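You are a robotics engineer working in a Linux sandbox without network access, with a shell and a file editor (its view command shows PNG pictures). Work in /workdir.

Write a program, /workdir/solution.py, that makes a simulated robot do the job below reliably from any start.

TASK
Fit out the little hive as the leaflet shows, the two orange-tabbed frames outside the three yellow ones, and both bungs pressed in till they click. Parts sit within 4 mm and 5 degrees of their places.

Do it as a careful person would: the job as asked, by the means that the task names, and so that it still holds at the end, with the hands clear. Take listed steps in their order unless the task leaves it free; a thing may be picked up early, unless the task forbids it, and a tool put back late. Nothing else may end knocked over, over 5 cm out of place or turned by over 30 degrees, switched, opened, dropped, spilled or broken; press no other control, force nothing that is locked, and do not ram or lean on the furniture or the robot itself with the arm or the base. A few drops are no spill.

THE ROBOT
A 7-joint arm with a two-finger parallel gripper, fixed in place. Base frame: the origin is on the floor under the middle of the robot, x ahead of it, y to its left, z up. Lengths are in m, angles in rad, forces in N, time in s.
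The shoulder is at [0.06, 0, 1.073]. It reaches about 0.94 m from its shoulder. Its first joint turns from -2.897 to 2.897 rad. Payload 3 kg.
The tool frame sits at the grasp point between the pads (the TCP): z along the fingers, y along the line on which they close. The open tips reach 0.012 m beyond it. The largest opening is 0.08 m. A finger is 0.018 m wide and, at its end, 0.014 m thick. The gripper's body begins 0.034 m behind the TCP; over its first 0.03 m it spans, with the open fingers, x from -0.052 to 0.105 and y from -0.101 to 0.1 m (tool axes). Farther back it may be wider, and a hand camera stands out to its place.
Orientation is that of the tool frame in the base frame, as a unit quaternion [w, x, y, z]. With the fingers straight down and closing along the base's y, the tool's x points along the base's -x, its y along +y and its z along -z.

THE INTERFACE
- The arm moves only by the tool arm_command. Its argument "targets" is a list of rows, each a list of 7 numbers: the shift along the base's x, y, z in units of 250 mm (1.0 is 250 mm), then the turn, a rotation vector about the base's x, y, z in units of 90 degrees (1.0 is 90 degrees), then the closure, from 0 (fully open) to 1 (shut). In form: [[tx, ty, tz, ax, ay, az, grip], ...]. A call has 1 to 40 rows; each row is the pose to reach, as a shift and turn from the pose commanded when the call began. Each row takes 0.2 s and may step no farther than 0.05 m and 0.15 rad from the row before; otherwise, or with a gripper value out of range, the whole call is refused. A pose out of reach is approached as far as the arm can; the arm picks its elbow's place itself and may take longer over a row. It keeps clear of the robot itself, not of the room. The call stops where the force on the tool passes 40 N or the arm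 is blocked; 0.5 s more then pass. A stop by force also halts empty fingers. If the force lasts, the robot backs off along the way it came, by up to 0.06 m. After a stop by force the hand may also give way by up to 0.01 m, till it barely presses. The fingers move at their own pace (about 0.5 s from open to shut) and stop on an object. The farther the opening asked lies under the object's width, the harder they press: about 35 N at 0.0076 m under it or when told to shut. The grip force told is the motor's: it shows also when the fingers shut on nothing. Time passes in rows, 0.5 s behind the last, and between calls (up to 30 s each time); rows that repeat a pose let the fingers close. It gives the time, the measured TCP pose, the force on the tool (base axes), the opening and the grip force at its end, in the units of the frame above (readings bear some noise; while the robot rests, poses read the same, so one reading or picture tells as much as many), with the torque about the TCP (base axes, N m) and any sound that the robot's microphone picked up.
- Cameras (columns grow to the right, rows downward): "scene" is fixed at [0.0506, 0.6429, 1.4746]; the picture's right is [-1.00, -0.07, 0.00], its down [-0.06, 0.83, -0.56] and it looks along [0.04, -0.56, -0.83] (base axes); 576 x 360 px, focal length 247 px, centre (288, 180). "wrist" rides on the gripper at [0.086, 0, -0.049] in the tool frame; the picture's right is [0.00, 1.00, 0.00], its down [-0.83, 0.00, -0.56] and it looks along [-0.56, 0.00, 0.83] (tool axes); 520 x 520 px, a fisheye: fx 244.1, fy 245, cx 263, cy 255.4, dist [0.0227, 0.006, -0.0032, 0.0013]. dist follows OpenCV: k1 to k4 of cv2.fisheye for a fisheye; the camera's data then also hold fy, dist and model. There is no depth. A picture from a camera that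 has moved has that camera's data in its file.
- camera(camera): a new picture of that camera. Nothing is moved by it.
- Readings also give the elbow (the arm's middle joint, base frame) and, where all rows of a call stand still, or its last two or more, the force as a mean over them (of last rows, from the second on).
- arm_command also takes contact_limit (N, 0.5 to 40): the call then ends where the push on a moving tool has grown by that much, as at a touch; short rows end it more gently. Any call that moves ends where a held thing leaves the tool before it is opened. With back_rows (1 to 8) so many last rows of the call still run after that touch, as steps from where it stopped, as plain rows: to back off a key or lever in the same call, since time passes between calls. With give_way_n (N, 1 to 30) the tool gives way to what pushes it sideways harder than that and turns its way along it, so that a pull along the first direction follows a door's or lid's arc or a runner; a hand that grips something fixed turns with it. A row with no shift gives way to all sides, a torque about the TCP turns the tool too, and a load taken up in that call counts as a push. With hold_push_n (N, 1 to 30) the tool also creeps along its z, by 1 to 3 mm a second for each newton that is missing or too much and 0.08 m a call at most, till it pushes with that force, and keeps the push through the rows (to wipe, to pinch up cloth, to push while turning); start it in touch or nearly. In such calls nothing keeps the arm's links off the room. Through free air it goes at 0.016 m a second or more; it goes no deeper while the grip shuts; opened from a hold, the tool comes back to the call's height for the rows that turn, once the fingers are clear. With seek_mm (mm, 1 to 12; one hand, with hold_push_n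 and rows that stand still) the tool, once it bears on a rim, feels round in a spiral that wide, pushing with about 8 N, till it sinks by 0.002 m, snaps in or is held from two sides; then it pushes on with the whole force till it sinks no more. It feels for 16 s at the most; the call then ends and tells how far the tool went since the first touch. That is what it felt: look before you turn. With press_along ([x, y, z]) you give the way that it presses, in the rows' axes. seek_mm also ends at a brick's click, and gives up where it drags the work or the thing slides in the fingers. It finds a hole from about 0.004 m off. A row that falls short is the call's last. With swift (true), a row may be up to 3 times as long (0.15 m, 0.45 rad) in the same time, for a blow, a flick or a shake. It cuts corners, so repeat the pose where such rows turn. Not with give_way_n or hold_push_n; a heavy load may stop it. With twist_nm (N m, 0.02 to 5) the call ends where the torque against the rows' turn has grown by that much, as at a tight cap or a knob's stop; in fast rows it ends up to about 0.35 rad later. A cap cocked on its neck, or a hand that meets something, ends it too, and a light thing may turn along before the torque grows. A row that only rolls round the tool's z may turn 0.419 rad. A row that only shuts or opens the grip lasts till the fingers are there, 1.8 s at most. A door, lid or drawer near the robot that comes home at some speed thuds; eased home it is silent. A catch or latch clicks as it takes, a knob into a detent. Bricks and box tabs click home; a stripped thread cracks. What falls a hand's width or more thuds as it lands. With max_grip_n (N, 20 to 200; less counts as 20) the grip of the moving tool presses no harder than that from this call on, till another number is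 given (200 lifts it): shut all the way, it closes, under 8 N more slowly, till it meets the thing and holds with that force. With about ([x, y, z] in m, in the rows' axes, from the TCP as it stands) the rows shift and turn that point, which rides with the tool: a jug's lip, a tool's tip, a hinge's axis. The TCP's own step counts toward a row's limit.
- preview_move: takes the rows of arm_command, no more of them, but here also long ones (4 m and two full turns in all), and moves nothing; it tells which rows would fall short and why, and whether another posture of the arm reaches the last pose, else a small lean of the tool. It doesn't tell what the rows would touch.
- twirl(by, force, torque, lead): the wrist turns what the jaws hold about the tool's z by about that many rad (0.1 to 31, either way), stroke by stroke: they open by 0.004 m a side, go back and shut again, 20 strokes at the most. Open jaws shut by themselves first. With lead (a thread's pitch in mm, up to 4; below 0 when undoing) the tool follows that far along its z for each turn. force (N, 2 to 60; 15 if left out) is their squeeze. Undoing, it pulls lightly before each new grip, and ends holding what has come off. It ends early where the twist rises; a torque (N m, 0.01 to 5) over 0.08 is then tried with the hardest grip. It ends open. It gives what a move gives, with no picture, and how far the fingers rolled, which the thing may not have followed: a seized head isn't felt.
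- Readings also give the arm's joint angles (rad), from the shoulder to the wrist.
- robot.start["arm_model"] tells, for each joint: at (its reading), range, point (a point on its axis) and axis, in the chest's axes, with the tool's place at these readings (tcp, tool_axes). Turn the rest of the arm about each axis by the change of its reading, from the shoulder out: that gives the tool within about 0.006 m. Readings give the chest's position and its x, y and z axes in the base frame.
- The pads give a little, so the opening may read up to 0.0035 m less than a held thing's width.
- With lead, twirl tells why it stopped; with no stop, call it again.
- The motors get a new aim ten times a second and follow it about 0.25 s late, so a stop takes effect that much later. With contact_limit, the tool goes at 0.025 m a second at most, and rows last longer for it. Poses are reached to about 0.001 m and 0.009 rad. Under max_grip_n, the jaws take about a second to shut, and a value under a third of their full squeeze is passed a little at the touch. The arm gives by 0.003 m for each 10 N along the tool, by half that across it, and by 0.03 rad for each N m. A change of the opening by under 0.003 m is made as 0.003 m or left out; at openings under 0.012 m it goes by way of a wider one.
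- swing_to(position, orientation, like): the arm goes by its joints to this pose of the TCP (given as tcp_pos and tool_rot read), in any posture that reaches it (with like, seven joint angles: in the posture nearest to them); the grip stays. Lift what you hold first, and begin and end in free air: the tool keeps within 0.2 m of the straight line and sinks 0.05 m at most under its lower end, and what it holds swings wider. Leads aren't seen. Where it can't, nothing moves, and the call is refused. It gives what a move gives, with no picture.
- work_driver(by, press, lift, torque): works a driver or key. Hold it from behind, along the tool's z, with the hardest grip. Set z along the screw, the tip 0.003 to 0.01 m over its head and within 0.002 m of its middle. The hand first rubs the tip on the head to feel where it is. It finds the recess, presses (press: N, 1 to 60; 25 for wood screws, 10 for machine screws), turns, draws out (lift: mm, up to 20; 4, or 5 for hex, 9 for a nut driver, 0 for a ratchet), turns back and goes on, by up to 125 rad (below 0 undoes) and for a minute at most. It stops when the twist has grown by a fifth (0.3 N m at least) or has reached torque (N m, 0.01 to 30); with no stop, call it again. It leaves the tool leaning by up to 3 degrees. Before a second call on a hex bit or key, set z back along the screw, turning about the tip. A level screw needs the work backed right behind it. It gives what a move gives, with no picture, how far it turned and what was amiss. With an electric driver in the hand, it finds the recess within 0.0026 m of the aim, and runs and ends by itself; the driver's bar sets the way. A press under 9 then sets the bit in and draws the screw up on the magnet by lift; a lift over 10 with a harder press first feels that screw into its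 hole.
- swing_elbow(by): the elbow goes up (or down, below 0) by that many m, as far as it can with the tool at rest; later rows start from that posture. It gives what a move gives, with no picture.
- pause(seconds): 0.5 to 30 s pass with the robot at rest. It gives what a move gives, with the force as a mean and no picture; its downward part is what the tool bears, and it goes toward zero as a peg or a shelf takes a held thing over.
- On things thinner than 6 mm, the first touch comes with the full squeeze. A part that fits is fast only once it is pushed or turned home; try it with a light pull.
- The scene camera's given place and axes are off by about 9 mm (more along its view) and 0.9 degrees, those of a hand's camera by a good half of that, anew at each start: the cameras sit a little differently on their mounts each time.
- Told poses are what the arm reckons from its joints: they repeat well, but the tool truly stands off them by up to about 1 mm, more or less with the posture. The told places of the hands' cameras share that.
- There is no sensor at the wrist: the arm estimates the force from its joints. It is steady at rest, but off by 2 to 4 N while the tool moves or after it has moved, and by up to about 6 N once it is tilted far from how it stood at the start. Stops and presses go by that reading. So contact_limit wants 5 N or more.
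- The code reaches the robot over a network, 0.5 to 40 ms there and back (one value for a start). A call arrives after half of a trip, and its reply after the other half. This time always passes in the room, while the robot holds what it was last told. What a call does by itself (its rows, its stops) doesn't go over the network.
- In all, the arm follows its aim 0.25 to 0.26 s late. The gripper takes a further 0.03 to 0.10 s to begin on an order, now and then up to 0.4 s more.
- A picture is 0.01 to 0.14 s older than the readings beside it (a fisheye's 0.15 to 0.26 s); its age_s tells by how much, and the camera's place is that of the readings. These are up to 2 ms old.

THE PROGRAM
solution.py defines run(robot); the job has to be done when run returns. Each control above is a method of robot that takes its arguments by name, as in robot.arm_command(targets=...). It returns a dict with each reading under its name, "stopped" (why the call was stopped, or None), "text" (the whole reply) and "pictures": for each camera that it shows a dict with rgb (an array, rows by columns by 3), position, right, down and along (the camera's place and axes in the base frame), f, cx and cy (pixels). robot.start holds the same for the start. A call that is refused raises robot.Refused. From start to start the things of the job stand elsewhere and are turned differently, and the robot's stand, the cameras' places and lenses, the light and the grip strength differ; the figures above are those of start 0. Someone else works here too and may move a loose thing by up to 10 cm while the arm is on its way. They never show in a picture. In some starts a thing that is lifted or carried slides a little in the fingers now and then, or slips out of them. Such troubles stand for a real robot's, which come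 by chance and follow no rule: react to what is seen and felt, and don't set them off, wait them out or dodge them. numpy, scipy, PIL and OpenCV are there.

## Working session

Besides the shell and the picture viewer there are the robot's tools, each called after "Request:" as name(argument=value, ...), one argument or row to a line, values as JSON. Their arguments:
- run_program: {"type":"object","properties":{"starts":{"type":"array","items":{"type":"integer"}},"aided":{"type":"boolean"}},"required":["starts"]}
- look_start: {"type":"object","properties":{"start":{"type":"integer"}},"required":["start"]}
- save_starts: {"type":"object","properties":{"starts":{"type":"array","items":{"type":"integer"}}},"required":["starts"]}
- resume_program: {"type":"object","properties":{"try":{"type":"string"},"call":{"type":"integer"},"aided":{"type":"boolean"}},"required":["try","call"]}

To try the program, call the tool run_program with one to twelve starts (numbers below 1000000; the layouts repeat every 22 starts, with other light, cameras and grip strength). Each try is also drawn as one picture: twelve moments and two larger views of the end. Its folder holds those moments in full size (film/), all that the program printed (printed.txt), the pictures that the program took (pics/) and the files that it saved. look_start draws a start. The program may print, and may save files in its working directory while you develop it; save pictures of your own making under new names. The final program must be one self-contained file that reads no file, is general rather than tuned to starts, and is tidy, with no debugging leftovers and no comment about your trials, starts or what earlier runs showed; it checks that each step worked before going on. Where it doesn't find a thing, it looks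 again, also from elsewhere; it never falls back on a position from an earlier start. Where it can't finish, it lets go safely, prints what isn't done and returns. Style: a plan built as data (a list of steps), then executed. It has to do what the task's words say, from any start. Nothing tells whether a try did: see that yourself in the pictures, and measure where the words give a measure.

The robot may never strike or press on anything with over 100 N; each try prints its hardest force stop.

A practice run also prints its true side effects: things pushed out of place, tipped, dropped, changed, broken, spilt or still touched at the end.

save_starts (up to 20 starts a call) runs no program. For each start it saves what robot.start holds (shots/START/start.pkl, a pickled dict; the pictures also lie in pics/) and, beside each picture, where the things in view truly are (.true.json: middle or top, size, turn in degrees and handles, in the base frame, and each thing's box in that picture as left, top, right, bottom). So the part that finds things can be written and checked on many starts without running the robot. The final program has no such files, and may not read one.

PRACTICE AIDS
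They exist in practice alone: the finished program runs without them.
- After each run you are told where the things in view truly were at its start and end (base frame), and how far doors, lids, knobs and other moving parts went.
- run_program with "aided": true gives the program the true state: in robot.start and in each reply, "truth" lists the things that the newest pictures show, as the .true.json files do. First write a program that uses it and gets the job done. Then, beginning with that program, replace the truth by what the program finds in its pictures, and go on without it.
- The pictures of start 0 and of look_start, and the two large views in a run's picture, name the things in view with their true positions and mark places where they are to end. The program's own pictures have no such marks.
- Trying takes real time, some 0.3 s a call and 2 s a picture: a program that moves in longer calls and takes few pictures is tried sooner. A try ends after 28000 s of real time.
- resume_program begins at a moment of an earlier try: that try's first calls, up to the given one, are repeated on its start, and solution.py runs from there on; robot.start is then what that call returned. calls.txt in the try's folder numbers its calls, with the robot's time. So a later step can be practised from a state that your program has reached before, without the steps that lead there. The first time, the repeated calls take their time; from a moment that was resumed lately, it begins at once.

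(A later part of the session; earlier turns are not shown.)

```bash
cd /workdir && cat src/e_arm.py src/f_bench.py
```

```text
# ---------------------------------------------------------------- the arm

DOWN = turn(y=np.pi)


class Trouble(Exception):
    """Something did not go as meant; the message says what."""


def raised(pose, by):
    return shift(z=by) @ pose


def lean_and_yaw(tool):
    """The tool's orientation as a turn about the vertical, followed by a lean (a rotation vector)."""
    axis = np.cross((0, 0, -1), tool[:3, 2])
    lean = unit(axis) * np.arctan2(np.linalg.norm(axis), -tool[2, 2])
    return lean, heading(turn(*-lean) @ tool @ DOWN)


class Reach:
    """The arm's geometry: tells which poses of the tool it reaches with room to spare."""

    def __init__(self, start):
        model, chest = start["arm_model"], np.array(start["chest position"])
        self.zero = np.array(model["at"])
        self.points, self.axes = np.array(model["point"]) + chest, unit(np.array(model["axis"]))
        self.tcp = np.array(model["tcp"]) + chest
        self.turned = Rotation.from_matrix(np.array(model["tool_axes"]).T).as_matrix()
        self.low, self.high = (np.array(model["range"]) + (0.12, -0.12)).T
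        self.low[3] = 0.68
        self.shoulder = self.points[0]

    def radius(self, points):
        return np.linalg.norm((points - self.shoulder)[..., :2], axis=-1)

    def azimuth(self, points):
        return np.arctan2(points[..., 1] - self.shoulder[1], points[..., 0] - self.shoulder[0])

    def _forward(self, joints):
        turned, moved = np.eye(3)[None], np.zeros((1, 3))
        points, axes = np.zeros((2, len(joints), 7, 3))
        for i, (point, axis, angle) in enumerate(zip(self.points, self.axes, (joints - self.zero).T)):
            points[:, i], axes[:, i] = turned @ point + moved, turned @ axis
            turned = turned @ Rotation.from_rotvec(angle[:, None] * axis).as_matrix()
            moved = points[:, i] - turned @ point
        return turned @ self.tcp + moved, turned @ self.turned, points, axes

    def wrists(self, joints):
        return self._forward(joints)[2][:, 5]

    def solve(self, tools):
        """Joint angles for each pose, with the elbow up, and whether they reach it."""
        tools = np.array(tools).reshape(-1, 4, 4)
        joints = np.tile([0, 0.5, 0, 1.7, 0, 0.9, 0], (len(tools), 1))
        joints[:, 0] = self.azimuth(tools[:, :3, 3] - 0.2 * tools[:, :3, 2])
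        joints[:, 6] = joints[:, 0] - [lean_and_yaw(tool)[1] for tool in tools]
        for step in range(24):
            tcp, turned, points, axes = self._forward(joints)
            twist = Rotation.from_matrix(tools[:, :3, :3] @ turned.transpose(0, 2, 1)).as_rotvec()
            miss = np.c_[tools[:, :3, 3] - tcp, 0.3 * twist]
            jacobian = np.concatenate([np.cross(axes, tcp[:, None] - points), 0.3 * axes], 2)
            square = jacobian.transpose(0, 2, 1) @ jacobian + 2e-4 * np.eye(6)
            change = (jacobian @ np.linalg.solve(square, miss[..., None]))[..., 0]
            joints += change / np.maximum(1, np.abs(change).max(1, keepdims=True) / 0.4)
            joints[:, 2] *= 0.8 if step < 14 else 1
            joints[:, :6] = np.clip(joints[:, :6], self.low[:6], self.high[:6])
        middle = (self.low[6] + self.high[6]) / 2
        joints[:, 6] = middle + wrap(joints[:, 6] - middle)
        return joints, (np.abs(miss).max(1) < 0.7 * MM) & (np.abs(joints[:, 6] - middle) < self.high[6] - middle)


class Arm:
    """Moves the tool through poses of the base frame."""

    def __init__(self, robot):
        self.robot, self.reach = robot, Reach(robot.start)
        self.asked, self.clicked = 0.08, False
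        self._note(robot.start)

    def _note(self, reply):
        self.reply = reply
        w, *xyz = reply["tool_rot"]
        self.tool = shift(*reply["tcp_pos"])
        self.tool[:3, :3] = Rotation.from_quat([*xyz, w]).as_matrix()
        self.opening, self.joints = reply["gripper_width"], np.array(reply["joint angles"])
        self.clicked |= any(line.startswith("heard") and ("snap" in line or "click" in line)
                            for line in reply.get("text", "").splitlines())

    def run(self, poses, **options):
        """Go through the poses, one each row.  False if something stopped the arm."""
        for first in range(0, len(poses), 40):
            start = poses[first - 1] if first else self.tool
            rows = [[*((pose - start)[:3, 3] / 0.25), *(rotvec(pose @ inv(start)) / (np.pi / 2)), 1 - self.asked / 0.08]
                    for pose in poses[first:first + 40]]
            try:
                self._note(self.robot.arm_command(targets=np.round(rows, 5).tolist(), **options))
            except self.robot.Refused as refusal:
                raise Trouble(f"a move was refused: {refusal}") from refusal
            if self.reply["stopped"] or "heard" in self.reply["text"]: log("   stop:", self.reply["stopped"], [l for l in self.reply["text"].splitlines() if "heard" in l], self.reply["force"], self.reply["wrist_torque"]) #DEV
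            if self.reply["stopped"]:
                return False
        return True

    def line(self, start, goal, step, spin=None):
        """Poses on the way to the goal, eased at both ends."""
        (lean_a, yaw_a), (lean_b, yaw_b) = lean_and_yaw(start), lean_and_yaw(goal)
        spin = wrap(yaw_b - yaw_a) if spin is None else spin + wrap(yaw_b - yaw_a - spin)
        way = (goal - start)[:3, 3]
        angle = abs(spin) + np.linalg.norm(lean_b - lean_a)
        count = int(1.25 * max(np.linalg.norm(way) / step, angle / min(0.14, 4.5 * step))) + 1
        speeds = np.clip(np.minimum(np.arange(count) + 1, count - np.arange(count)) / (0.2 * count + 1), 0, 1)
        return [shift(*(start[:3, 3] + t * way)) @ turn(*(lean_a + t * (lean_b - lean_a))) @ turn(z=yaw_a + t * spin) @ DOWN
                for t in np.cumsum(speeds) / speeds.sum()]

    def spin_to(self, goal):
        """How far the tool turns about the vertical on its way to the goal, given the wrist's range."""
        swing = self.reach.azimuth(goal[:3, 3]) - self.reach.azimuth(self.tool[:3, 3])
        return swing - (self.reach.solve([goal])[0][0, 6] - self.joints[6])

    def move(self, goal, step=0.03, rest=0):
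        return self.run(self.line(self.tool, goal, step) + [goal] * rest)

    def travel(self, goal, level, load, step):
        """Up, across and down to the goal.  On the way across, the load (points of the tool's frame) is above the level."""
        spin = self.spin_to(goal)
        hang = max(-(load @ pose[2, :3]).min() for pose in [self.tool, *self.line(self.tool, goal, 0.1, spin)])
        up, over = (raised(pose, max(0, level + hang - pose[2, 3])) for pose in (self.tool, goal))
        return self.run(self.line(self.tool, up, step) + self.line(up, over, step, spin)
                        + self.line(over, goal, step) + [goal] * 2)

    def swing(self, goal):
        """Go by the joints, into the posture that Reach plans with, if the robot will."""
        *xyz, w = Rotation.from_matrix(goal[:3, :3]).as_quat().tolist()
        try:
            self._note(self.robot.swing_to(position=goal[:3, 3].tolist(), orientation=[w, *xyz],
                                           like=self.reach.solve([goal])[0][0].tolist()))
        except self.robot.Refused as refusal:
            print(f"No swing: {refusal}")

    def settle(self, goal):
        """Go to a pose close by, exactly."""
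        for _ in range(2):
            distance, angle = apart(self.tool, goal)
            if distance < 0.3 * MM and angle < 0.2 * DEG:
                break
            if not self.move(goal, 0.01, rest=1):
                return False
        return True

    def feel(self, goal, limit=7.0, step=4 * MM):
        """Go straight to the goal, but stop at a touch.  Returns the distance left."""
        way = (goal - self.tool)[:3, 3]
        self.run(poses_between(self.tool, goal, int(np.linalg.norm(way) / step) + 2)[1:], contact_limit=limit)
        return max(0.0, (goal - self.tool)[:3, 3] @ unit(way))

    def lower(self, goal, gently):
        """Feel down to a goal below, the last stretch slowly.  Returns the height left."""
        above = raised(goal, gently)
        if self.tool[2, 3] < above[2, 3] + 5 * MM or self.feel(above, 8.0, 4.5 * MM) < 2 * MM:
            self.feel(goal, 7.0, 2 * MM)
        return self.tool[2, 3] - goal[2, 3]

    def press(self):
        """Push straight down till it clicks."""
        for force in (27.0, 33.0):
            if not self.clicked:
                short = self.feel(raised(self.tool, -24 * MM), force, 1.5 * MM)
                if not self.reply["stopped"]:
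                    self.run([raised(self.tool, short)])

    def set_opening(self, opening):
        self.asked = min(opening, 0.08)
        self.run([self.tool] * 4)


# ---------------------------------------------------------------- what is on the bench

KIT = {"hive": 1, "crown board": 1, "roof": 1, "orange frame": 2, "yellow frame": 3, "grid": 1,
       "feeder": 1, "float": 1, "bung": 2, "holder": 1, "gate": 1}
HANGING = ("orange frame", "yellow frame", "grid")
RACK_PITCH = 38
WORK_AREA = np.array([(0.3, -0.42), (0.98, 0.8)])
BENCH_HEIGHT = 0.74
SWING_SAG = 40 * MM
# Where the tool goes to overlook the bench: x, y, height over the bench, yaw and lean away from the camera.
OUTLOOKS = [(0.58, -0.2, 0.3, -20, 20), (0.62, 0.0, 0.3, 0, 15), (0.74, -0.08, 0.3, 150, 10),
            (0.7, 0.26, 0.32, 175, 10), (0.56, 0.42, 0.28, 100, 15), (0.55, 0.5, 0.28, 35, 10),
            (0.56, 0.28, 0.25, 10, -15), (0.6, 0.24, 0.28, -70, 35), (0.52, 0.12, 0.24, -70, 10)]
MORE_OUTLOOKS = [(0.5, -0.3, 0.22, -90, 20), (0.76, -0.24, 0.25, 90, 15), (0.76, 0.1, 0.27, 170, 20),
                 (0.64, 0.42, 0.28, 150, 10), (0.48, 0.6, 0.24, 60, 20), (0.45, 0.3, 0.22, 30, 25)]


@dataclass(eq=False)
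class Thing:
    name: str
    pose: np.ndarray
    fitted: bool = False

    @property
    def kind(self):
        return KINDS[self.name]

    @property
    def shape(self):
        return self.kind.shape

    @property
    def big(self):
        return self.shape.radius > 0.12

    @property
    def middle(self):
        return apply(self.pose, self.shape.middle)


class Bench:
    """The things on the bench, and the looking that keeps their poses true."""

    def __init__(self, arm):
        self.arm = arm
        self.things = []
        self.mount = np.zeros(6)
        self.table, self.table_rgb = BENCH_HEIGHT, None
        self.ground, self.home, self.view = None, None, None
        self.held, self.in_hand, self.load_shows = None, None, True

    def named(self, name):
        return [thing for thing in self.things if thing.name == name]

    @property
    def hive(self):
        return self.named("hive")[0]

    def others(self, *leave_out):
        return [(thing.shape, thing.pose) for thing in self.things if thing not in leave_out]

    def level(self, *leave_out):
        """The height above which there is free air."""
        return max([apply(pose, shape.corners)[:, 2].max() for shape, pose in self.others(*leave_out)]
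                   + [self.table + HIVE.high[2]]) + 20 * MM

    def room(self, parts, *leave_out):
        """The clearance of placed shapes to the things."""
        return clearance(parts, self.others(*leave_out))

    def over_table(self, parts):
        return min(apply(pose, shape.corners)[:, 2].min() for shape, pose in parts) - self.table

    def overhang(self, shape, pose):
        """How far the shape stands out over the part of the bench that is known to bear things."""
        return (apply(pose, shape.corners)[:, :2] @ self.ground[:, :2].T + self.ground[:, 2]).max()

    def whole(self, thing):
        """The thing and all that goes along with it."""
        return [thing] + [part for part in self.things if part.fitted and thing is self.hive]

    def moved(self, thing, pose):
        change = pose @ inv(thing.pose)
        for part in self.whole(thing):
            part.pose = change @ part.pose

    def outline(self):
        """The corners of the hand and of what it holds, in the tool's frame."""
        parts = hand_parts(np.eye(4), 0.08) + ([(self.held.shape, self.in_hand)] if self.held else [])
        return np.vstack([apply(pose, shape.corners) for shape, pose in parts])

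    def above(self, tool, spare=0.0):
        """The pose straight above this one from which the hand and its load can travel."""
        return raised(tool, max(0, self.level() + spare - apply(tool, self.outline())[:, 2].min()))

    def go_to(self, tool, exactly=True):
        """Travel above all things.  The empty hand swings, which keeps the arm's posture tidy."""
        arm = self.arm
        far = apart(arm.tool, tool)[0] > 0.12 or abs(arm.spin_to(tool)) > 1 or abs(arm.joints[2]) > 0.6
        for swing in (far and not self.held, True):
            if swing:
                if self.above(arm.tool, SWING_SAG)[2, 3] > arm.tool[2, 3] + 5 * MM:
                    arm.move(self.above(arm.tool, SWING_SAG), 0.045)
                arm.swing(self.above(tool, SWING_SAG))
            if not arm.travel(tool, self.level(), self.outline(), 0.03 if self.held else 0.045):
                raise Trouble(arm.reply["stopped"])
            distance, angle = apart(arm.tool, tool)
            if not exactly or distance < 8 * MM and angle < 4 * DEG:
                return
            log("   SHORT", distance / MM, angle / DEG, arm.joints) #DEV
        raise Trouble("the arm does not get there")

    def look(self):
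        picture = self.arm.robot.camera(camera="wrist")["pictures"]["wrist"]
        self.view = View(picture, self.arm.tool, self.arm.opening, self.mount)
        if self.held:
            self.view.load = [(self.held.shape, self.find_in_hand(self.view))]
        return self.view

    def find_in_hand(self, view):
        """The pose of the held thing, which may have slid or swung in the fingers."""
        guess = view.tool @ self.in_hand
        usual = np.array([1.5 * DEG, 4 * DEG, 2 * DEG, 2.5 * MM, 0.8 * MM, 2.5 * MM])
        fits = [fit(self.held.shape, guess, [view], view.tool, usual * wider) for wider in (1, (1, 4, 3, 3, 1, 3))]
        pose, share = fits[int(fits[1][1] > fits[0][1] + 0.05)]
        log("   in hand", [round(float(q), 2) for _, q in fits], off(view.tool, pose @ inv(self.in_hand))) #DEV
        self.load_shows = share > 0.3
        if self.load_shows:
            change = inv(view.tool) @ pose @ inv(self.in_hand)
            if self.held.kind.long and abs(change[0, 3]) < 2.8 * MM:
                change[0, 3] = 0
            self.in_hand = change @ self.in_hand
        return view.tool @ self.in_hand

    def screens(self, thing):
        """The things that may hide this one."""
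        return self.others(thing, self.held)

    def look_at(self, thing, upright=False, unlike=()):
        """Go to where the camera tells the thing's pose best, and look.

        upright: its height is wanted too.  unlike: views from whose places to keep away.
        """
        places = [self.above(shift(*thing.middle) @ turn(z=yaw) @ shift(x=back) @ DOWN)
                  for yaw in np.arange(12) * np.pi / 6 for back in (0.03, -0.04, -0.1)]

        def doubt(tool):
            seen = Edges(thing.shape, thing.pose, self.view.imagined(tool), self.screens(thing), 1)
            slopes = seen.jacobian(shift(*thing.middle))[:, 2:5 + upright] / (thing.shape.radius, 1, 1, 1)[:3 + upright]
            way = np.linalg.norm(tool[:3, 3] - self.arm.tool[:3, 3]) + 0.1 * abs(self.arm.spin_to(tool))
            return np.sqrt(np.trace(inv(slopes.T @ slopes + np.eye(3 + upright)))) * (1 + way)

        places = [place for place, reached in zip(places, self.arm.reach.solve(places)[1]) if reached
                  and all(np.linalg.norm(view.imagined(place).eye - view.eye) > 60 * MM for view in unlike)]
        if places:
            self.go_to(min(places, key=doubt))
        return self.look()

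    def look_around(self, thing):
        """Views of the thing from two opposite sides, so that the camera's errors cancel."""
        pairs = [[self.above(shift(*thing.middle) @ turn(z=heading(thing.pose) + yaw + side) @ shift(x=back) @ DOWN, 20 * MM)
                  for side in (0, np.pi)] for yaw in np.array([0, 20, -20, 45, -45, 90]) * DEG for back in (0, 0.04)]
        pair = next((pair for pair in pairs if self.arm.reach.solve(pair)[1].all()), None)
        if pair is None:
            first = self.look_at(thing)
            return [first, self.look_at(thing, unlike=[first])]
        return [self.look_from(tool) for tool in sorted(pair, key=lambda tool: abs(self.arm.spin_to(tool)))]

    def look_over(self, spot):
        """Views of the surroundings of a spot from four sides."""
        reach = self.arm.reach
        spot = reach.shoulder + (spot - reach.shoulder) * np.clip(reach.radius(spot), 0.45, 0.72) / reach.radius(spot)
        places = [self.above(shift(*spot[:2], self.table + 0.22) @ turn(z=reach.azimuth(spot) + yaw) @ DOWN)
                  for yaw in np.array([-135, -45, 45, 135]) * DEG]
        places.sort(key=self.arm.spin_to, reverse=bool(self.arm.joints[6] < 0))
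        return [self.look_from(tool) for tool in places]

    def look_from(self, tool):
        self.go_to(tool, exactly=False)
        return self.look()

    def confirm(self, thing, views, astray=4 * MM, slack=0.0):
        """Whether the thing is seen close to where it is thought to be.  Its pose is corrected if off by over the slack."""
        others = self.screens(thing)
        askew = 0 if thing.kind.round and abs(thing.pose[2, 2]) > 0.99 else min(6 * DEG, astray / thing.shape.radius)
        pose, edges = fit_standing(thing.shape, thing.pose, views, others, astray, askew)
        colour = self.colour(thing.kind, pose, views, others)
        log("   confirm", thing.name, edges, colour, off(thing.pose, pose)) #DEV
        seen = edges > 0.35 and edges * colour > 0.15 or thing.big and edges > 0.6
        if seen and not thing.kind.same(pose, thing.pose, slack, slack / thing.shape.radius):
            self.moved(thing, pose)
        return seen

    def overlook(self, outlooks):
        return [self.look_from(self.above(shift(x, y, self.table + height) @ turn(z=yaw * DEG) @ turn(y=lean * DEG) @ DOWN))
                for x, y, height, yaw, lean in outlooks]

    def survey(self):
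        """Calibrate the camera and find everything."""
        views = self.overlook(OUTLOOKS)
        self.take_stock(views)
        if self.missing():
            views += self.overlook(MORE_OUTLOOKS)
            self.find_standing(views)
        if not self.named("hive"):
            raise Trouble("the hive is not to be seen")
        self.home = self.hive.pose
        self.place_rack()
        self.stake_out()

    def stake_out(self):
        """The bench bears things between those that stand on it, and a little behind them, well within reach."""
        reach = self.arm.reach
        feet = np.vstack([apply(pose, shape.corners) for shape, pose in self.others()])
        outward = np.clip(0.8 - reach.radius(feet), 0, 60 * MM)[:, None] * unit((feet - reach.shoulder)[:, :2])
        self.ground = ConvexHull(np.vstack([feet[:, :2], feet[:, :2] + outward * (feet[:, :1] > self.hive.middle[0])])).equations

    def place_rack(self):
        """The rack is told by what hangs in it."""
        hanging = np.array([thing.pose for thing in self.things if thing.name in HANGING])
        if len(hanging):
            yaw = np.angle(np.exp(2j * np.arctan2(hanging[:, 1, 1], hanging[:, 0, 1])).sum()) / 2
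            places = apply(turn(z=-yaw), hanging[:, :3, 3])
            middle = np.median(places[:, 0]), (places[:, 1].min() + places[:, 1].max()) / 2, self.table
            self.things.append(Thing("rack", turn(z=yaw) @ shift(*middle)))

    def take_stock(self, views):
        self.mount = mount_from_features(views)
        for view in views:
            view.set_mount(self.mount)
        spots = np.array([(x, y, self.table) for x in np.arange(0.5, 0.85, 0.01) for y in np.arange(-0.15, 0.45, 0.01)])
        self.table_rgb = np.median(np.vstack([v.sample(v.pixels(spots[v.shows(spots)])[None])[0] for v in views]), 0)
        self.find_standing(views, ["hive"])
        if self.things:
            hive = self.hive
            hive.pose = fit(HIVE, hive.pose, views, hive.pose, (0, 0, DEG, 2 * MM, 2 * MM, 6 * MM))[0]
            self.table = hive.pose[2, 3]
            self.find_standing(views, ["crown board", "roof"])
            self.mount, poses = mount_from_edges(views, self.mount, self.others())
            for thing, pose in zip(self.things, poses):
                thing.pose = pose
            self.table = hive.pose[2, 3]
        self.find_standing(views, [name for name in self.missing() if name != "gate"])
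        gate = Thing("gate", np.eye(4))
        if self.search(gate, views, WORK_AREA) and self.is_seen(gate, views):
            self.things.append(gate)
        self.find_standing(views)

    def missing(self):
        return [name for name, count in KIT.items() if len(self.named(name)) < count]

    def find_standing(self, views, names=None):
        """Find the missing things that stand or hang as usual."""
        for name in names or self.missing():
            kind, wanted = KINDS[name], KIT[name] - len(self.named(name))
            screens = [(HIVE_BLOCK, hive.pose) for hive in self.named("hive")]
            beside = [frame.pose @ at(side * RACK_PITCH, 0, -6) for frame in self.things for side in (-1, 1)
                      if frame.name in HANGING and name == "grid"]
            guesses = beside or likely_poses(kind, kind.stowed or kind.rests[:1], views, self.table, self.table_rgb,
                                             WORK_AREA, screens, 3 + 2 * wanted)
            found = sorted((self.judge(kind, pose, views) for pose in guesses), key=lambda pair: -pair[0])
            log(name, np.array([q for q, _ in found])) #DEV
            for quality, pose in found:
                if quality > 0.2 and len(self.named(name)) < KIT[name] and self.room([(kind.shape, pose)]) > -3 * MM \
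                        and not any(kind.same(pose, twin.pose, 15 * MM, np.pi) for twin in self.named(name)):
                    self.things.append(Thing(name, self.facing(pose, views) if name == "hive" else pose))

    def judge(self, kind, pose, views):
        """Fit a standing thing of that kind near the pose.  Returns how well it is seen there, and the pose."""
        others = [other for other in self.others() if gap(other, (kind.shape, pose)) > -6 * MM]
        views = best_views(kind.shape, pose, views, others)
        pose, edges = fit_standing(kind.shape, pose, views, others, 6 * MM, 0 if kind.round else 6 * DEG)
        return edges * self.colour(kind, pose, views, others), pose

    def colour(self, kind, pose, views, others):
        """How well the kind's colours show.  Of a tilted thing, one of them may be hidden."""
        shares = [colour_share(kind.shape, pose, views, self.table_rgb, others, [c]) for c in kind.colours]
        return min(shares) if pose[2, 2] > 0.99 else colour_share(kind.shape, pose, views, self.table_rgb, others)

    def facing(self, pose, views):
        """Of the hive's two ways round, the one whose landing board and label are there."""
        def evidence(way):
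            front = colour_share(HIVE_FRONT, way, views, self.table_rgb, [(HIVE_BLOCK, way)])
            way, edges = fit_standing(HIVE, way, views, (), 2 * MM, DEG)
            return edges + 0.3 * front, way
        return max(map(evidence, (pose, pose @ turn(z=np.pi))), key=lambda pair: pair[0])[1]

    def slots(self, thing):
        """The poses in which the thing may hang in the hive or in the rack."""
        if thing.name not in HANGING:
            return []
        hung = shift(z=-thing.shape.high[2])
        return ([hive.pose @ at(x, 0, 120) @ hung for hive in self.named("hive") for x in SLOTS]
                + [rack.pose @ at(0, RACK_PITCH * k, 104) @ turn(z=np.pi / 2) @ hung
                   for rack in self.named("rack") for k in np.arange(-2.5, 3)])

    def search(self, thing, views, area, hints=()):
        """Give the thing the pose that the views speak for most, however it lies.  False if there is none."""
        kind, others = thing.kind, self.others(*self.whole(thing), self.held)
        bounds = np.c_[area, (self.table - 8 * MM, self.table + 0.22)]
        hunt = Hunt(kind, views, others, self.table, self.table_rgb, bounds)
        screens = [(HIVE_BLOCK, hive.pose) for hive in self.named("hive") if hive is not thing]
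        guesses = likely_poses(kind, kind.stowed + kind.rests, views, self.table, self.table_rgb, area, screens, 6)
        if thing.name == "hive":
            guesses = [self.facing(fit_standing(HIVE, pose, views, others)[0], views) for pose in guesses[:3]]
        else:
            guesses += [*hints, *self.slots(thing), *hunt.best(14)]
        marks, found = hunt.marks(600), []
        for size, count in ((1, len(guesses)), (1.6, 3), (0.6, 2)):
            for pose in guesses[:count]:
                self.moved(thing, pose)
                others = self.screens(thing)
                near = best_views(kind.shape, pose, views, others)
                pose, edges = fit_freely(kind, pose, near, others, size)
                shown = sum(len(visible_edges(kind.shape, pose, view, others)) for view in near)
                found.append(((edges - 0.3) * shown * np.sqrt(max(hunt.score(pose[None], marks)[0], 0.001)), pose))
            found.sort(key=lambda pair: -pair[0])
            guesses = [pose for _, pose in found]
        log("   search", thing.name, np.array([q for q, _ in found[:8]]), [np.round(apply(p, kind.shape.middle) / MM).tolist() for _, p in found[:1]]) #DEV
        if found and found[0][0] > 0:
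            self.moved(thing, guesses[0])
            return True
        return False

    def is_seen(self, thing, views):
        """Whether the views show the thing where a search has put it.  If it rests as usual, it is set level."""
        kind, others = thing.kind, self.screens(thing)
        views = best_views(kind.shape, thing.pose, views, others, 5)
        pose, edges = fit_freely(kind, thing.pose, views, others, 0.6)
        for rest in [raised(rest, self.table) for rest, _, _ in kind.landings] + self.slots(thing):
            level, lowest = (apply(one, kind.shape.corners)[:, 2].min() for one in (rest, pose))
            if abs(level - lowest) < 5 * MM and rest[2, :3] @ pose[2, :3] > np.cos(12 * DEG if kind.round else 7 * DEG):
                flush = grounded(kind.shape, turned_up(pose, rest[2, :3], kind.shape.middle), level)
                flush, share = fit_standing(kind.shape, flush, views, others, 2 * MM, 2 * DEG * (not kind.round))
                if share > edges - 0.04:
                    pose, edges = flush, share
                break
        colour = colour_share(kind.shape, pose, views, self.table_rgb, others)
        log("   seen", thing.name, edges, colour, apply(pose, kind.shape.middle) / MM, np.arccos(pose[2, 2].clip(-1, 1)) / DEG) #DEV
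        self.moved(thing, pose)
        fits_in = self.room([(kind.shape, pose)], *self.whole(thing), self.held) > -6 * MM
        return fits_in and (edges > 0.45 and colour > 0.3 or edges > 0.62 and colour > 0.1)

    def find_again(self, thing, hints=()):
        """Look for a thing that is not where it was: close by first, then all over the bench."""
        lost, views = thing.pose, self.look_over(thing.middle)
        close, nearby = (thing.middle[:2] + np.array([[-reach], [reach]]) for reach in (0.15, 0.22))
        for outlooks, area in (((), close), ((), nearby), (OUTLOOKS, WORK_AREA), (MORE_OUTLOOKS, WORK_AREA)):
            views += self.overlook(outlooks)
            if self.search(thing, views, area, hints):
                first = self.look_at(thing, upright=True)
                views += [first, self.look_at(thing, upright=True, unlike=[first])]
                if self.is_seen(thing, views):
                    return
            self.moved(thing, lost)
        raise Trouble(f"the {thing.name} is not to be seen")
```

```bash
cd /workdir && cp -r src /tmp/src_final1 && cp solution.py /tmp/solution_final1.py && md5sum solution.py
```

```text
75a35ffbc21729a7b56bff264aade8fd  solution.py
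```

Request:
run_program(
  starts=[101,102,103,104,105,106,107,108,109,110],
  aided=false,
)

```text
start 101: the program ran to its end; ended at 785 s after 393 calls; force stops 0; side effects: none; picture: runs/043_start101/film.png
truly, at the start (base frame, m): hive box middle [0.683, 0.132, 0.805], turned 7.0 degrees; full comb frame middle [0.705, -0.124, 0.797], turned -90.0 degrees; wax sheet frame middle [0.705, -0.01, 0.797], turned -90.0 degrees; wax sheet frame middle [0.705, -0.086, 0.797], turned -90.0 degrees; wax sheet frame middle [0.705, -0.2, 0.797], turned -90.0 degrees; full comb frame middle [0.705, -0.162, 0.797], turned -90.0 degrees; queen excluder grid middle [0.705, -0.048, 0.794], turned -90.0 degrees; green feeder middle [0.593, -0.262, 0.766], turned -2.0 degrees; cork float middle [0.517, -0.048, 0.763], turned -107.0 degrees; entrance gate middle [0.452, 0.159, 0.752], turned 45.0 degrees; crown board middle [0.568, 0.62, 0.754], turned 92.0 degrees; hive roof middle [0.715, 0.366, 0.777], turned 6.0 degrees; red bung middle [0.473, 0.269, 0.751], turned -60.0 degrees; red bung middle [0.465, 0.389, 0.751], turned 129.0 degrees
truly, at the end (base frame, m): hive box middle [0.686, 0.132, 0.805], turned 7.0 degrees; entrance gate middle [0.696, 0.065, 0.787], turned 7.0 degrees; hive roof middle [0.685, 0.147, 0.896], turned 8.0 degrees; hive leaflet middle [0.994, 0.418, 0.873], turned -90.0 degrees
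gate in front of the entrance: stopped in row 4: the held thing left the tool; the commanded pose is now the measured one
The hive is fitted out.

start 102: the program ran to its end; ended at 1151 s after 577 calls; force stops 0; side effects: none; picture: runs/043_start102/film.png
truly, at the start (base frame, m): hive box middle [0.786, 0.211, 0.805], turned -96.0 degrees; full comb frame middle [0.805, -0.124, 0.797], turned -90.0 degrees; wax sheet frame middle [0.805, -0.01, 0.797], turned -90.0 degrees; wax sheet frame middle [0.805, -0.086, 0.797], turned -90.0 degrees; wax sheet frame middle [0.805, -0.2, 0.797], turned -90.0 degrees; full comb frame middle [0.805, -0.162, 0.797], turned -90.0 degrees; queen excluder grid middle [0.805, -0.048, 0.794], turned -90.0 degrees; green feeder middle [0.667, 0.014, 0.766], turned -66.0 degrees; cork float middle [0.655, -0.126, 0.763], turned 140.0 degrees; entrance gate middle [0.55, -0.026, 0.752], turned 55.0 degrees; crown board middle [0.615, 0.51, 0.754], turned -90.0 degrees; hive roof middle [0.789, 0.52, 0.777], turned -95.0 degrees; red bung middle [0.611, 0.226, 0.751], turned 19.0 degrees; red bung middle [0.574, 0.158, 0.751], turned 60.0 degrees
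truly, at the end (base frame, m): hive box middle [0.78, 0.199, 0.805], turned -82.0 degrees; entrance gate middle [0.713, 0.19, 0.787], turned -82.0 degrees; hive roof middle [0.796, 0.202, 0.896], turned 98.0 degrees; hive leaflet middle [1.037, 0.386, 0.873], turned -99.0 degrees
grid beside the frames: stopped in row 19: the held thing left the tool; the commanded pose is now the measured one
gate in front of the entrance: stopped in row 28: the held thing left the tool; the commanded pose is now the measured one
gate in front of the entrance: stopped in row 6: the held thing left the tool; the commanded pose is now the measured one
first bung pressed in: stopped in row 19: the held thing left the tool; the commanded pose is now the measured one
The hive is fitted out.

start 103: the program ran to its end; ended at 713 s after 362 calls; force stops 0; side effects: none; picture: runs/043_start103/film.png
truly, at the start (base frame, m): hive box middle [0.703, 0.192, 0.805], turned -177.0 degrees; full comb frame middle [0.705, -0.124, 0.797], turned -90.0 degrees; wax sheet frame middle [0.705, -0.01, 0.797], turned -90.0 degrees; wax sheet frame middle [0.705, -0.086, 0.797], turned -90.0 degrees; wax sheet frame middle [0.705, -0.2, 0.797], turned -90.0 degrees; full comb frame middle [0.705, -0.162, 0.797], turned -90.0 degrees; queen excluder grid middle [0.705, -0.048, 0.794], turned -90.0 degrees; green feeder middle [0.487, -0.008, 0.766], turned -102.0 degrees; cork float middle [0.591, -0.073, 0.763], turned 10.0 degrees; entrance gate middle [0.468, -0.129, 0.752], turned 59.0 degrees; crown board middle [0.502, 0.458, 0.754], turned -94.0 degrees; hive roof middle [0.704, 0.543, 0.777], turned -100.0 degrees; red bung middle [0.525, 0.169, 0.751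], turned 31.0 degrees; red bung middle [0.586, 0.014, 0.751], turned 100.0 degrees
truly, at the end (base frame, m): hive box middle [0.701, 0.192, 0.805], turned -177.0 degrees; hive roof middle [0.701, 0.176, 0.896], turned -177.0 degrees; hive leaflet middle [0.975, 0.381, 0.873], turned -94.0 degrees
The hive is fitted out.

start 104: the program ran to its end; ended at 768 s after 373 calls; force stops 0; side effects: none; picture: runs/043_start104/film.png
truly, at the start (base frame, m): hive box middle [0.675, 0.208, 0.805], turned -173.0 degrees; full comb frame middle [0.705, -0.074, 0.797], turned -90.0 degrees; wax sheet frame middle [0.705, 0.04, 0.797], turned -90.0 degrees; wax sheet frame middle [0.705, -0.036, 0.797], turned -90.0 degrees; wax sheet frame middle [0.705, -0.15, 0.797], turned -90.0 degrees; full comb frame middle [0.705, -0.112, 0.797], turned -90.0 degrees; queen excluder grid middle [0.705, 0.002, 0.794], turned -90.0 degrees; green feeder middle [0.538, -0.006, 0.766], turned 45.0 degrees; cork float middle [0.52, -0.189, 0.763], turned -74.0 degrees; entrance gate middle [0.453, 0.386, 0.752], turned 61.0 degrees; crown board middle [0.497, 0.562, 0.754], turned -90.0 degrees; hive roof middle [0.699, 0.584, 0.777], turned -73.0 degrees; red bung middle [0.481, 0.271, 0.751], turned 5.0 degrees; red bung middle [0.699, 0.394, 0.751], turned -18.0 degrees
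truly, at the end (base frame, m): hive box middle [0.674, 0.207, 0.805], turned -173.0 degrees; entrance gate middle [0.667, 0.274, 0.787], turned -173.0 degrees; hive roof middle [0.675, 0.191, 0.896], turned 6.0 degrees
The hive is fitted out.

start 105: the program ran to its end; ended at 774 s after 384 calls; force stops 0; side effects: none; picture: runs/043_start105/film.png
truly, at the start (base frame, m): hive box middle [0.756, 0.174, 0.805], turned -90.0 degrees; full comb frame middle [0.755, -0.124, 0.797], turned -90.0 degrees; wax sheet frame middle [0.755, -0.01, 0.797], turned -90.0 degrees; wax sheet frame middle [0.755, -0.086, 0.797], turned -90.0 degrees; wax sheet frame middle [0.755, -0.2, 0.797], turned -90.0 degrees; full comb frame middle [0.755, -0.162, 0.797], turned -90.0 degrees; queen excluder grid middle [0.755, -0.048, 0.794], turned -90.0 degrees; green feeder middle [0.611, -0.05, 0.766], turned -46.0 degrees; cork float middle [0.54, -0.251, 0.763], turned -81.0 degrees; entrance gate middle [0.494, 0.072, 0.749], turned 125.0 degrees; crown board middle [0.566, 0.468, 0.754], turned -94.0 degrees; hive roof middle [0.784, 0.534, 0.777], turned -77.0 degrees; red bung middle [0.621, 0.258, 0.751], turned -39.0 degrees; red bung middle [0.556, 0.207, 0.751], turned -9.0 degrees
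truly, at the end (base frame, m): hive box middle [0.757, 0.173, 0.805], turned -90.0 degrees; entrance gate middle [0.689, 0.173, 0.787], turned -90.0 degrees; hive roof middle [0.772, 0.175, 0.896], turned 90.0 degrees; hive leaflet middle [1.026, 0.446, 0.873], turned -91.0 degrees
float in the feeder: the fingers missed the float
The hive is fitted out.

start 106: the program ran to its end; ended at 981 s after 457 calls; force stops 0; side effects: hive bung on the floor; picture: runs/043_start106/film.png
truly, at the start (base frame, m): hive box middle [0.701, 0.279, 0.805], turned -92.0 degrees; full comb frame middle [0.705, -0.024, 0.797], turned -90.0 degrees; wax sheet frame middle [0.705, 0.09, 0.797], turned -90.0 degrees; wax sheet frame middle [0.705, 0.014, 0.797], turned -90.0 degrees; wax sheet frame middle [0.705, -0.1, 0.797], turned -90.0 degrees; full comb frame middle [0.705, -0.062, 0.797], turned -90.0 degrees; queen excluder grid middle [0.705, 0.052, 0.794], turned -90.0 degrees; green feeder middle [0.53, 0.021, 0.766], turned -153.0 degrees; cork float middle [0.442, 0.178, 0.763], turned 2.0 degrees; entrance gate middle [0.515, -0.16, 0.752], turned 168.0 degrees; crown board middle [0.511, 0.59, 0.754], turned -96.0 degrees; hive roof middle [0.691, 0.643, 0.777], turned -89.0 degrees; red bung middle [0.552, 0.318, 0.751], turned 156.0 degrees; red bung middle [0.555, 0.258, 0.751], turned 118.0 degrees
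truly, at the end (base frame, m): hive box middle [0.702, 0.278, 0.805], turned -92.0 degrees; entrance gate middle [0.634, 0.281, 0.787], turned -92.0 degrees; crown board middle [0.717, 0.277, 0.876], turned 88.0 degrees; hive roof middle [0.691, 0.643, 0.777], turned -89.0 degrees; red bung middle [0.253, 0.141, 0.014], turned -133.0 degrees; red bung middle [0.72, 0.347, 0.874], turned 66.0 degrees; spacer block middle [0.51, -0.77, 0.749], turned -90.0 degrees; basket stave middle [0.644, -0.775, 0.798], turned -90.0 degrees
gate in front of the entrance: stopped in row 6: the held thing left the tool; the commanded pose is now the measured one
second bung pressed in: stopped in row 7: the held thing left the tool; the commanded pose is now the measured one
second bung pressed in: the bung slipped out of the fingers
No swing: it found no way there; nothing moved
Stopped: the bung is not to be seen.
Not done: second bung pressed in; roof on top.

start 107: the program ran to its end; ended at 932 s after 465 calls; force stops 0; side effects: none; picture: runs/043_start107/film.png
truly, at the start (base frame, m): hive box middle [0.636, 0.226, 0.805], turned -80.0 degrees; full comb frame middle [0.705, -0.074, 0.797], turned -90.0 degrees; wax sheet frame middle [0.705, 0.04, 0.797], turned -90.0 degrees; wax sheet frame middle [0.705, -0.036, 0.797], turned -90.0 degrees; wax sheet frame middle [0.705, -0.15, 0.797], turned -90.0 degrees; full comb frame middle [0.705, -0.112, 0.797], turned -90.0 degrees; queen excluder grid middle [0.705, 0.002, 0.794], turned -90.0 degrees; green feeder middle [0.57, 0.017, 0.766], turned 83.0 degrees; cork float middle [0.584, -0.183, 0.763], turned -135.0 degrees; entrance gate middle [0.569, -0.071, 0.752], turned 134.0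 degrees; crown board middle [0.504, 0.56, 0.754], turned -91.0 degrees; hive roof middle [0.699, 0.548, 0.777], turned -84.0 degrees; red bung middle [0.477, 0.369, 0.751], turned -77.0 degrees; red bung middle [0.452, 0.244, 0.751], turned -135.0 degrees
truly, at the end (base frame, m): hive box middle [0.636, 0.225, 0.805], turned -80.0 degrees; entrance gate middle [0.569, 0.213, 0.787], turned -80.0 degrees; hive roof middle [0.651, 0.227, 0.896], turned -80.0 degrees; hive leaflet middle [0.958, 0.395, 0.873], turned -79.0 degrees
orange frame in slot 1: stopped in row 4: the held thing left the tool; the commanded pose is now the measured one
orange frame in slot 5: stopped in row 5: the held thing left the tool; the commanded pose is now the measured one
roof on top: stopped in row 6: the held thing left the tool; the commanded pose is now the measured one
The hive is fitted out.

start 108: the program ran to its end; ended at 868 s after 431 calls; force stops 0; side effects: none; picture: runs/043_start108/film.png
truly, at the start (base frame, m): hive box middle [0.559, 0.344, 0.805], turned 86.0 degrees; full comb frame middle [0.655, 0.026, 0.797], turned -90.0 degrees; wax sheet frame middle [0.655, 0.14, 0.797], turned -90.0 degrees; wax sheet frame middle [0.655, 0.064, 0.797], turned -90.0 degrees; wax sheet frame middle [0.655, -0.05, 0.797], turned -90.0 degrees; full comb frame middle [0.655, -0.012, 0.797], turned -90.0 degrees; queen excluder grid middle [0.655, 0.102, 0.794], turned -90.0 degrees; green feeder middle [0.512, 0.126, 0.766], turned -110.0 degrees; cork float middle [0.512, 0.018, 0.763], turned 0.0 degrees; entrance gate middle [0.384, 0.082, 0.752], turned 29.0 degrees; crown board middle [0.479, 0.706, 0.754], turned -84.0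 degrees; hive roof middle [0.68, 0.656, 0.777], turned -101.0 degrees; red bung middle [0.463, 0.53, 0.751], turned -51.0 degrees; red bung middle [0.707, 0.336, 0.751], turned 93.0 degrees
truly, at the end (base frame, m): hive box middle [0.559, 0.345, 0.805], turned 86.0 degrees; hive roof middle [0.543, 0.346, 0.896], turned -94.0 degrees
grid beside the frames: stopped in row 5: the held thing left the tool; the commanded pose is now the measured one
roof on top: stopped in row 4: the held thing left the tool; the commanded pose is now the measured one
The hive is fitted out.

start 109: the program ran to its end; ended at 986 s after 478 calls; force stops 0; side effects: none; picture: runs/043_start109/film.png
truly, at the start (base frame, m): hive box middle [0.625, 0.302, 0.805], turned 95.0 degrees; full comb frame middle [0.655, -0.024, 0.797], turned -90.0 degrees; wax sheet frame middle [0.655, 0.09, 0.797], turned -90.0 degrees; wax sheet frame middle [0.655, 0.014, 0.797], turned -90.0 degrees; wax sheet frame middle [0.655, -0.1, 0.797], turned -90.0 degrees; full comb frame middle [0.655, -0.062, 0.797], turned -90.0 degrees; queen excluder grid middle [0.655, 0.052, 0.794], turned -90.0 degrees; green feeder middle [0.491, -0.099, 0.766], turned -21.0 degrees; cork float middle [0.619, -0.176, 0.763], turned 126.0 degrees; entrance gate middle [0.479, 0.237, 0.751], turned -139.0 degrees; crown board middle [0.446, 0.622, 0.754], turned -91.0 degrees; hive roof middle [0.639, 0.598, 0.777], turned -88.0 degrees; red bung middle [0.435, 0.338, 0.751], turned -95.0 degrees; red bung middle [0.475, 0.063, 0.751], turned 90.0 degrees
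truly, at the end (base frame, m): hive box middle [0.659, 0.299, 0.805], turned 95.0 degrees; hive roof middle [0.643, 0.298, 0.896], turned -85.0 degrees; hive leaflet middle [0.873, 0.486, 0.873], turned -85.0 degrees
roof on top: the hand met something on its way to the roof
The hive is fitted out.

start 110: the program ran to its end; ended at 718 s after 361 calls; force stops 0; side effects: none; picture: runs/043_start110/film.png
truly, at the start (base frame, m): hive box middle [0.759, 0.25, 0.805], turned -3.0 degrees; full comb frame middle [0.755, -0.074, 0.797], turned -90.0 degrees; wax sheet frame middle [0.755, 0.04, 0.797], turned -90.0 degrees; wax sheet frame middle [0.755, -0.036, 0.797], turned -90.0 degrees; wax sheet frame middle [0.755, -0.15, 0.797], turned -90.0 degrees; full comb frame middle [0.755, -0.112, 0.797], turned -90.0 degrees; queen excluder grid middle [0.755, 0.002, 0.794], turned -90.0 degrees; green feeder middle [0.619, 0.045, 0.766], turned -127.0 degrees; cork float middle [0.569, -0.111, 0.763], turned 32.0 degrees; entrance gate middle [0.524, 0.234, 0.752], turned 4.0 degrees; crown board middle [0.576, 0.543, 0.754], turned -103.0 degrees; hive roof middle [0.779, 0.512, 0.777], turned -96.0 degrees; red bung middle [0.586, 0.234, 0.751], turned -172.0 degrees; red bung middle [0.542, 0.32, 0.751], turned 178.0 degrees
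truly, at the end (base frame, m): hive box middle [0.76, 0.25, 0.805], turned -3.0 degrees; entrance gate middle [0.757, 0.182, 0.787], turned -3.0 degrees; hive roof middle [0.762, 0.266, 0.896], turned 177.0 degrees; hive leaflet middle [1.043, 0.517, 0.873], turned -86.0 degrees
The hive is fitted out.
```

View /workdir/runs/043_start106/film.png

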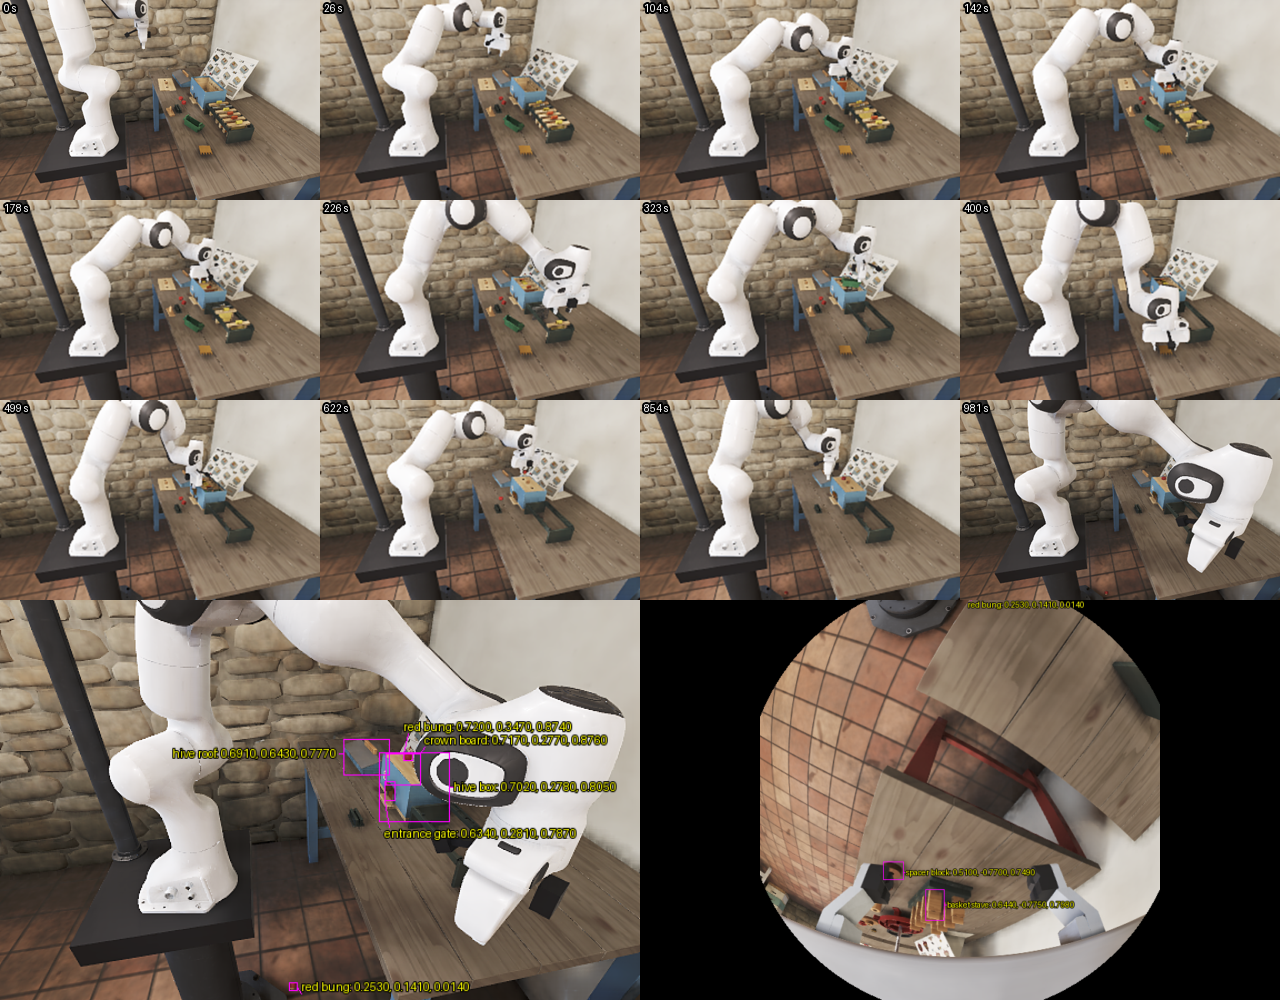

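```bash
cd /workdir/runs/043_start106 && ls . pics film | head -150; grep -n -i -E "left the tool|heard|stopped" calls.txt | head -20; wc -l calls.txt; sed -n 1,5p calls.txt | cut -c1-300
```

```text
.:
calls.txt
film
film.png
pics
printed.txt
solution.py

film:
00_0s.png
01_26s.png
02_104s.png
03_142s.png
04_178s.png
05_226s.png
06_323s.png
07_400s.png
08_499s.png
09_622s.png
10_854s.png
11_981s.png

pics:
000_scene.json
000_scene.png
000_wrist.json
000_wrist.png
003_wrist.json
003_wrist.png
007_wrist.json
007_wrist.png
011_wrist.json
011_wrist.png
015_wrist.json
015_wrist.png
018_wrist.json
018_wrist.png
022_wrist.json
022_wrist.png
026_wrist.json
026_wrist.png
029_wrist.json
029_wrist.png
032_wrist.json
032_wrist.png
036_wrist.json
036_wrist.png
045_wrist.json
045_wrist.png
055_wrist.json
055_wrist.png
060_wrist.json
060_wrist.png
069_wrist.json
069_wrist.png
079_wrist.json
079_wrist.png
084_wrist.json
084_wrist.png
091_wrist.json
091_wrist.png
102_wrist.json
102_wrist.png
106_wrist.json
106_wrist.png
115_wrist.json
115_wrist.png
125_wrist.json
125_wrist.png
130_wrist.json
130_wrist.png
138_wrist.json
138_wrist.png
148_wrist.json
148_wrist.png
152_wrist.json
152_wrist.png
160_wrist.json
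160_wrist.png
170_wrist.json
170_wrist.png
175_wrist.json
175_wrist.png
182_wrist.json
182_wrist.png
190_wrist.json
190_wrist.png
195_wrist.json
195_wrist.png
203_wrist.json
203_wrist.png
212_wrist.json
212_wrist.png
216_wrist.json
216_wrist.png
228_wrist.json
228_wrist.png
231_wrist.json
231_wrist.png
234_wrist.json
234_wrist.png
238_wrist.json
238_wrist.png
241_wrist.json
241_wrist.png
245_wrist.json
245_wrist.png
248_wrist.json
248_wrist.png
250_wrist.json
250_wrist.png
259_wrist.json
259_wrist.png
268_wrist.json
268_wrist.png
283_wrist.json
283_wrist.png
287_wrist.json
287_wrist.png
292_wrist.json
292_wrist.png
294_wrist.json
294_wrist.png
298_wrist.json
298_wrist.png
302_wrist.json
302_wrist.png
306_wrist.json
306_wrist.png
311_wrist.json
311_wrist.png
318_wrist.json
318_wrist.png
327_wrist.json
327_wrist.png
331_wrist.json
331_wrist.png
338_wrist.json
338_wrist.png
349_wrist.json
349_wrist.png
353_wrist.json
353_wrist.png
365_wrist.json
365_wrist.png
369_wrist.json
369_wrist.png
373_wrist.json
373_wrist.png
377_wrist.json
456 calls.txt
1 3.1 s swing_to
2 4.7 s arm_command
3 4.7 s camera
4 6.8 s swing_to
5 8.3 s arm_command
```

```bash
cd /workdir/runs/043_start106 && sed -n 335,456p calls.txt | tr '\n' ';'; ls pics | grep png | tail -40 | tr '\n' ' '; cat /workdir/dev/mont.py
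```

```text
335 678.7 s arm_command;336 678.8 s camera;337 686.2 s arm_command;338 686.3 s camera;339 687.4 s arm_command;340 689.6 s swing_to;341 691.3 s arm_command;342 691.4 s camera;343 722.3 s arm_command;344 725.6 s swing_to;345 727.4 s arm_command;346 727.4 s camera;347 728.4 s arm_command;348 729.4 s arm_command;349 736.3 s arm_command;350 739.4 s arm_command;351 741.0 s arm_command;352 744.9 s arm_command;353 744.9 s camera;354 745.9 s arm_command;355 746.8 s arm_command;356 754.4 s arm_command;357 756.8 s arm_command;358 758.1 s arm_command;359 759.4 s arm_command;360 761.6 s arm_command;361 766.1 s arm_command;362 766.1 s camera;363 776.9 s arm_command;364 777.0 s camera;365 778.0 s arm_command;366 778.9 s arm_command;367 786.0 s arm_command;368 789.2 s arm_command;369 790.7 s arm_command;370 797.2 s arm_command;371 797.3 s camera;372 798.2 s arm_command;373 799.2 s arm_command;374 803.1 s arm_command;375 804.8 s arm_command;376 811.0 s arm_command;377 811.1 s camera;378 813.6 s swing_to;379 815.1 s arm_command;380 815.1 s camera;381 818.0 s swing_to;382 819.5 s arm_command;383 819.6 s camera;384 822.4 s swing_to;385 824.0 s arm_command;386 824.0 s camera;387 830.5 s swing_to;388 832.3 s arm_command;389 832.3 s camera;390 833.4 s arm_command;391 835.6 s swing_to;392 837.3 s arm_command;393 837.4 s camera;394 846.5 s arm_command;395 850.6 s swing_to;396 852.3 s arm_command;397 852.4 s camera;398 854.3 s arm_command;399 854.3 s camera;400 855.4 s arm_command;401 857.7 s swing_to;402 859.2 s arm_command;403 859.3 s camera;404 860.7 s swing_to;405 862.3 s arm_command;406 862.3 s camera;407 866.6 s swing_to;408 868.2 s arm_command;409 868.2 s camera;410 869.8 s swing_to;411 871.3 s arm_command;412 871.4 s camera;413 874.4 s swing_to;414 875.9 s arm_command;415 875.9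 s camera;416 878.2 s swing_to;417 879.7 s arm_command;418 879.8 s camera;419 882.2 s swing_to;420 883.7 s arm_command;421 883.8 s camera;422 888.9 s arm_command;423 889.0 s camera;424 890.4 s swing_to;425 892.0 s arm_command;426 892.0 s camera;427 912.6 s camera;428 912.7 s camera;429 915.1 s swing_to;430 916.7 s arm_command;431 916.7 s camera;432 917.5 s arm_command;433 921.5 s swing_to;434 923.0 s arm_command;435 923.1 s camera;436 925.1 s swing_to;437 926.6 s arm_command;438 926.7 s camera;439 928.6 s swing_to;440 930.2 s arm_command;441 930.2 s camera;442 934.3 s arm_command;443 934.3 s camera;444 937.6 s swing_to;445 939.2 s arm_command;446 939.2 s camera;447 968.7 s arm_command;448 971.5 s swing_to;449 973.2 s arm_command;450 973.3 s camera;451 974.4 s arm_command;452 977.1 s swing_to;453 978.9 s arm_command;454 978.9 s camera;455 980.2 s arm_command;456 981.3 s arm_command;349_wrist.png 353_wrist.png 365_wrist.png 369_wrist.png 373_wrist.png 377_wrist.png 379_wrist.png 384_wrist.png 389_wrist.png 396_wrist.png 406_wrist.png 408_wrist.png 415_wrist.png 422_wrist.png 425_wrist.png 428_wrist.png 431_wrist.png 434_wrist.png 438_wrist.png 442_wrist.png 445_wrist.png 449_wrist.png 452_wrist.png 455_wrist.png 458_wrist.png 461_wrist.png 464_wrist.png 467_wrist.png 469_wrist.png 472_wrist.png 473_wrist.png 475_wrist.png 478_wrist.png 482_wrist.png 485_wrist.png 488_wrist.png 491_wrist.png 494_wrist.png 499_wrist.png 503_wrist.png import sys,glob
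from PIL import Image,ImageDraw
run=sys.argv[1]; fs=sorted(glob.glob(f'runs/{run}*/pics/*wrist.png'))
idx=eval(sys.argv[2]) if len(sys.argv)>2 else range(len(fs))
idx=[i for i in idx if i<len(fs)]
cols=int(sys.argv[3]) if len(sys.argv)>3 else 4
im=Image.new('RGB',(520*cols,520*((len(idx)+cols-1)//cols)))
for i,k in enumerate(idx):
    t=Image.open(fs[k]).convert('RGB').rotate(180); ImageDraw.Draw(t).text((3,3),f'{k}:'+fs[k].split('/')[-1][:3],fill=(255,255,0))
    im.paste(t,((i%cols)*520,(i//cols)*520))
im.save('dev/m.png'); print(len(fs))
```

```bash
cd /workdir && ls runs/043_start106/pics/*wrist.png | awk '{print NR-1, $0}' | sed -n 52,75p | sed 's/runs.*pics.//' | tr '\n' ' '; python3 dev/mont.py 043_start106 'range(61,73)' 4
```

```text
51 306_wrist.png 52 311_wrist.png 53 318_wrist.png 54 327_wrist.png 55 331_wrist.png 56 338_wrist.png 57 349_wrist.png 58 353_wrist.png 59 365_wrist.png 60 369_wrist.png 61 373_wrist.png 62 377_wrist.png 63 379_wrist.png 64 384_wrist.png 65 389_wrist.png 66 396_wrist.png 67 406_wrist.png 68 408_wrist.png 69 415_wrist.png 70 422_wrist.png 71 425_wrist.png 72 428_wrist.png 73 431_wrist.png 74 434_wrist.png 97
```

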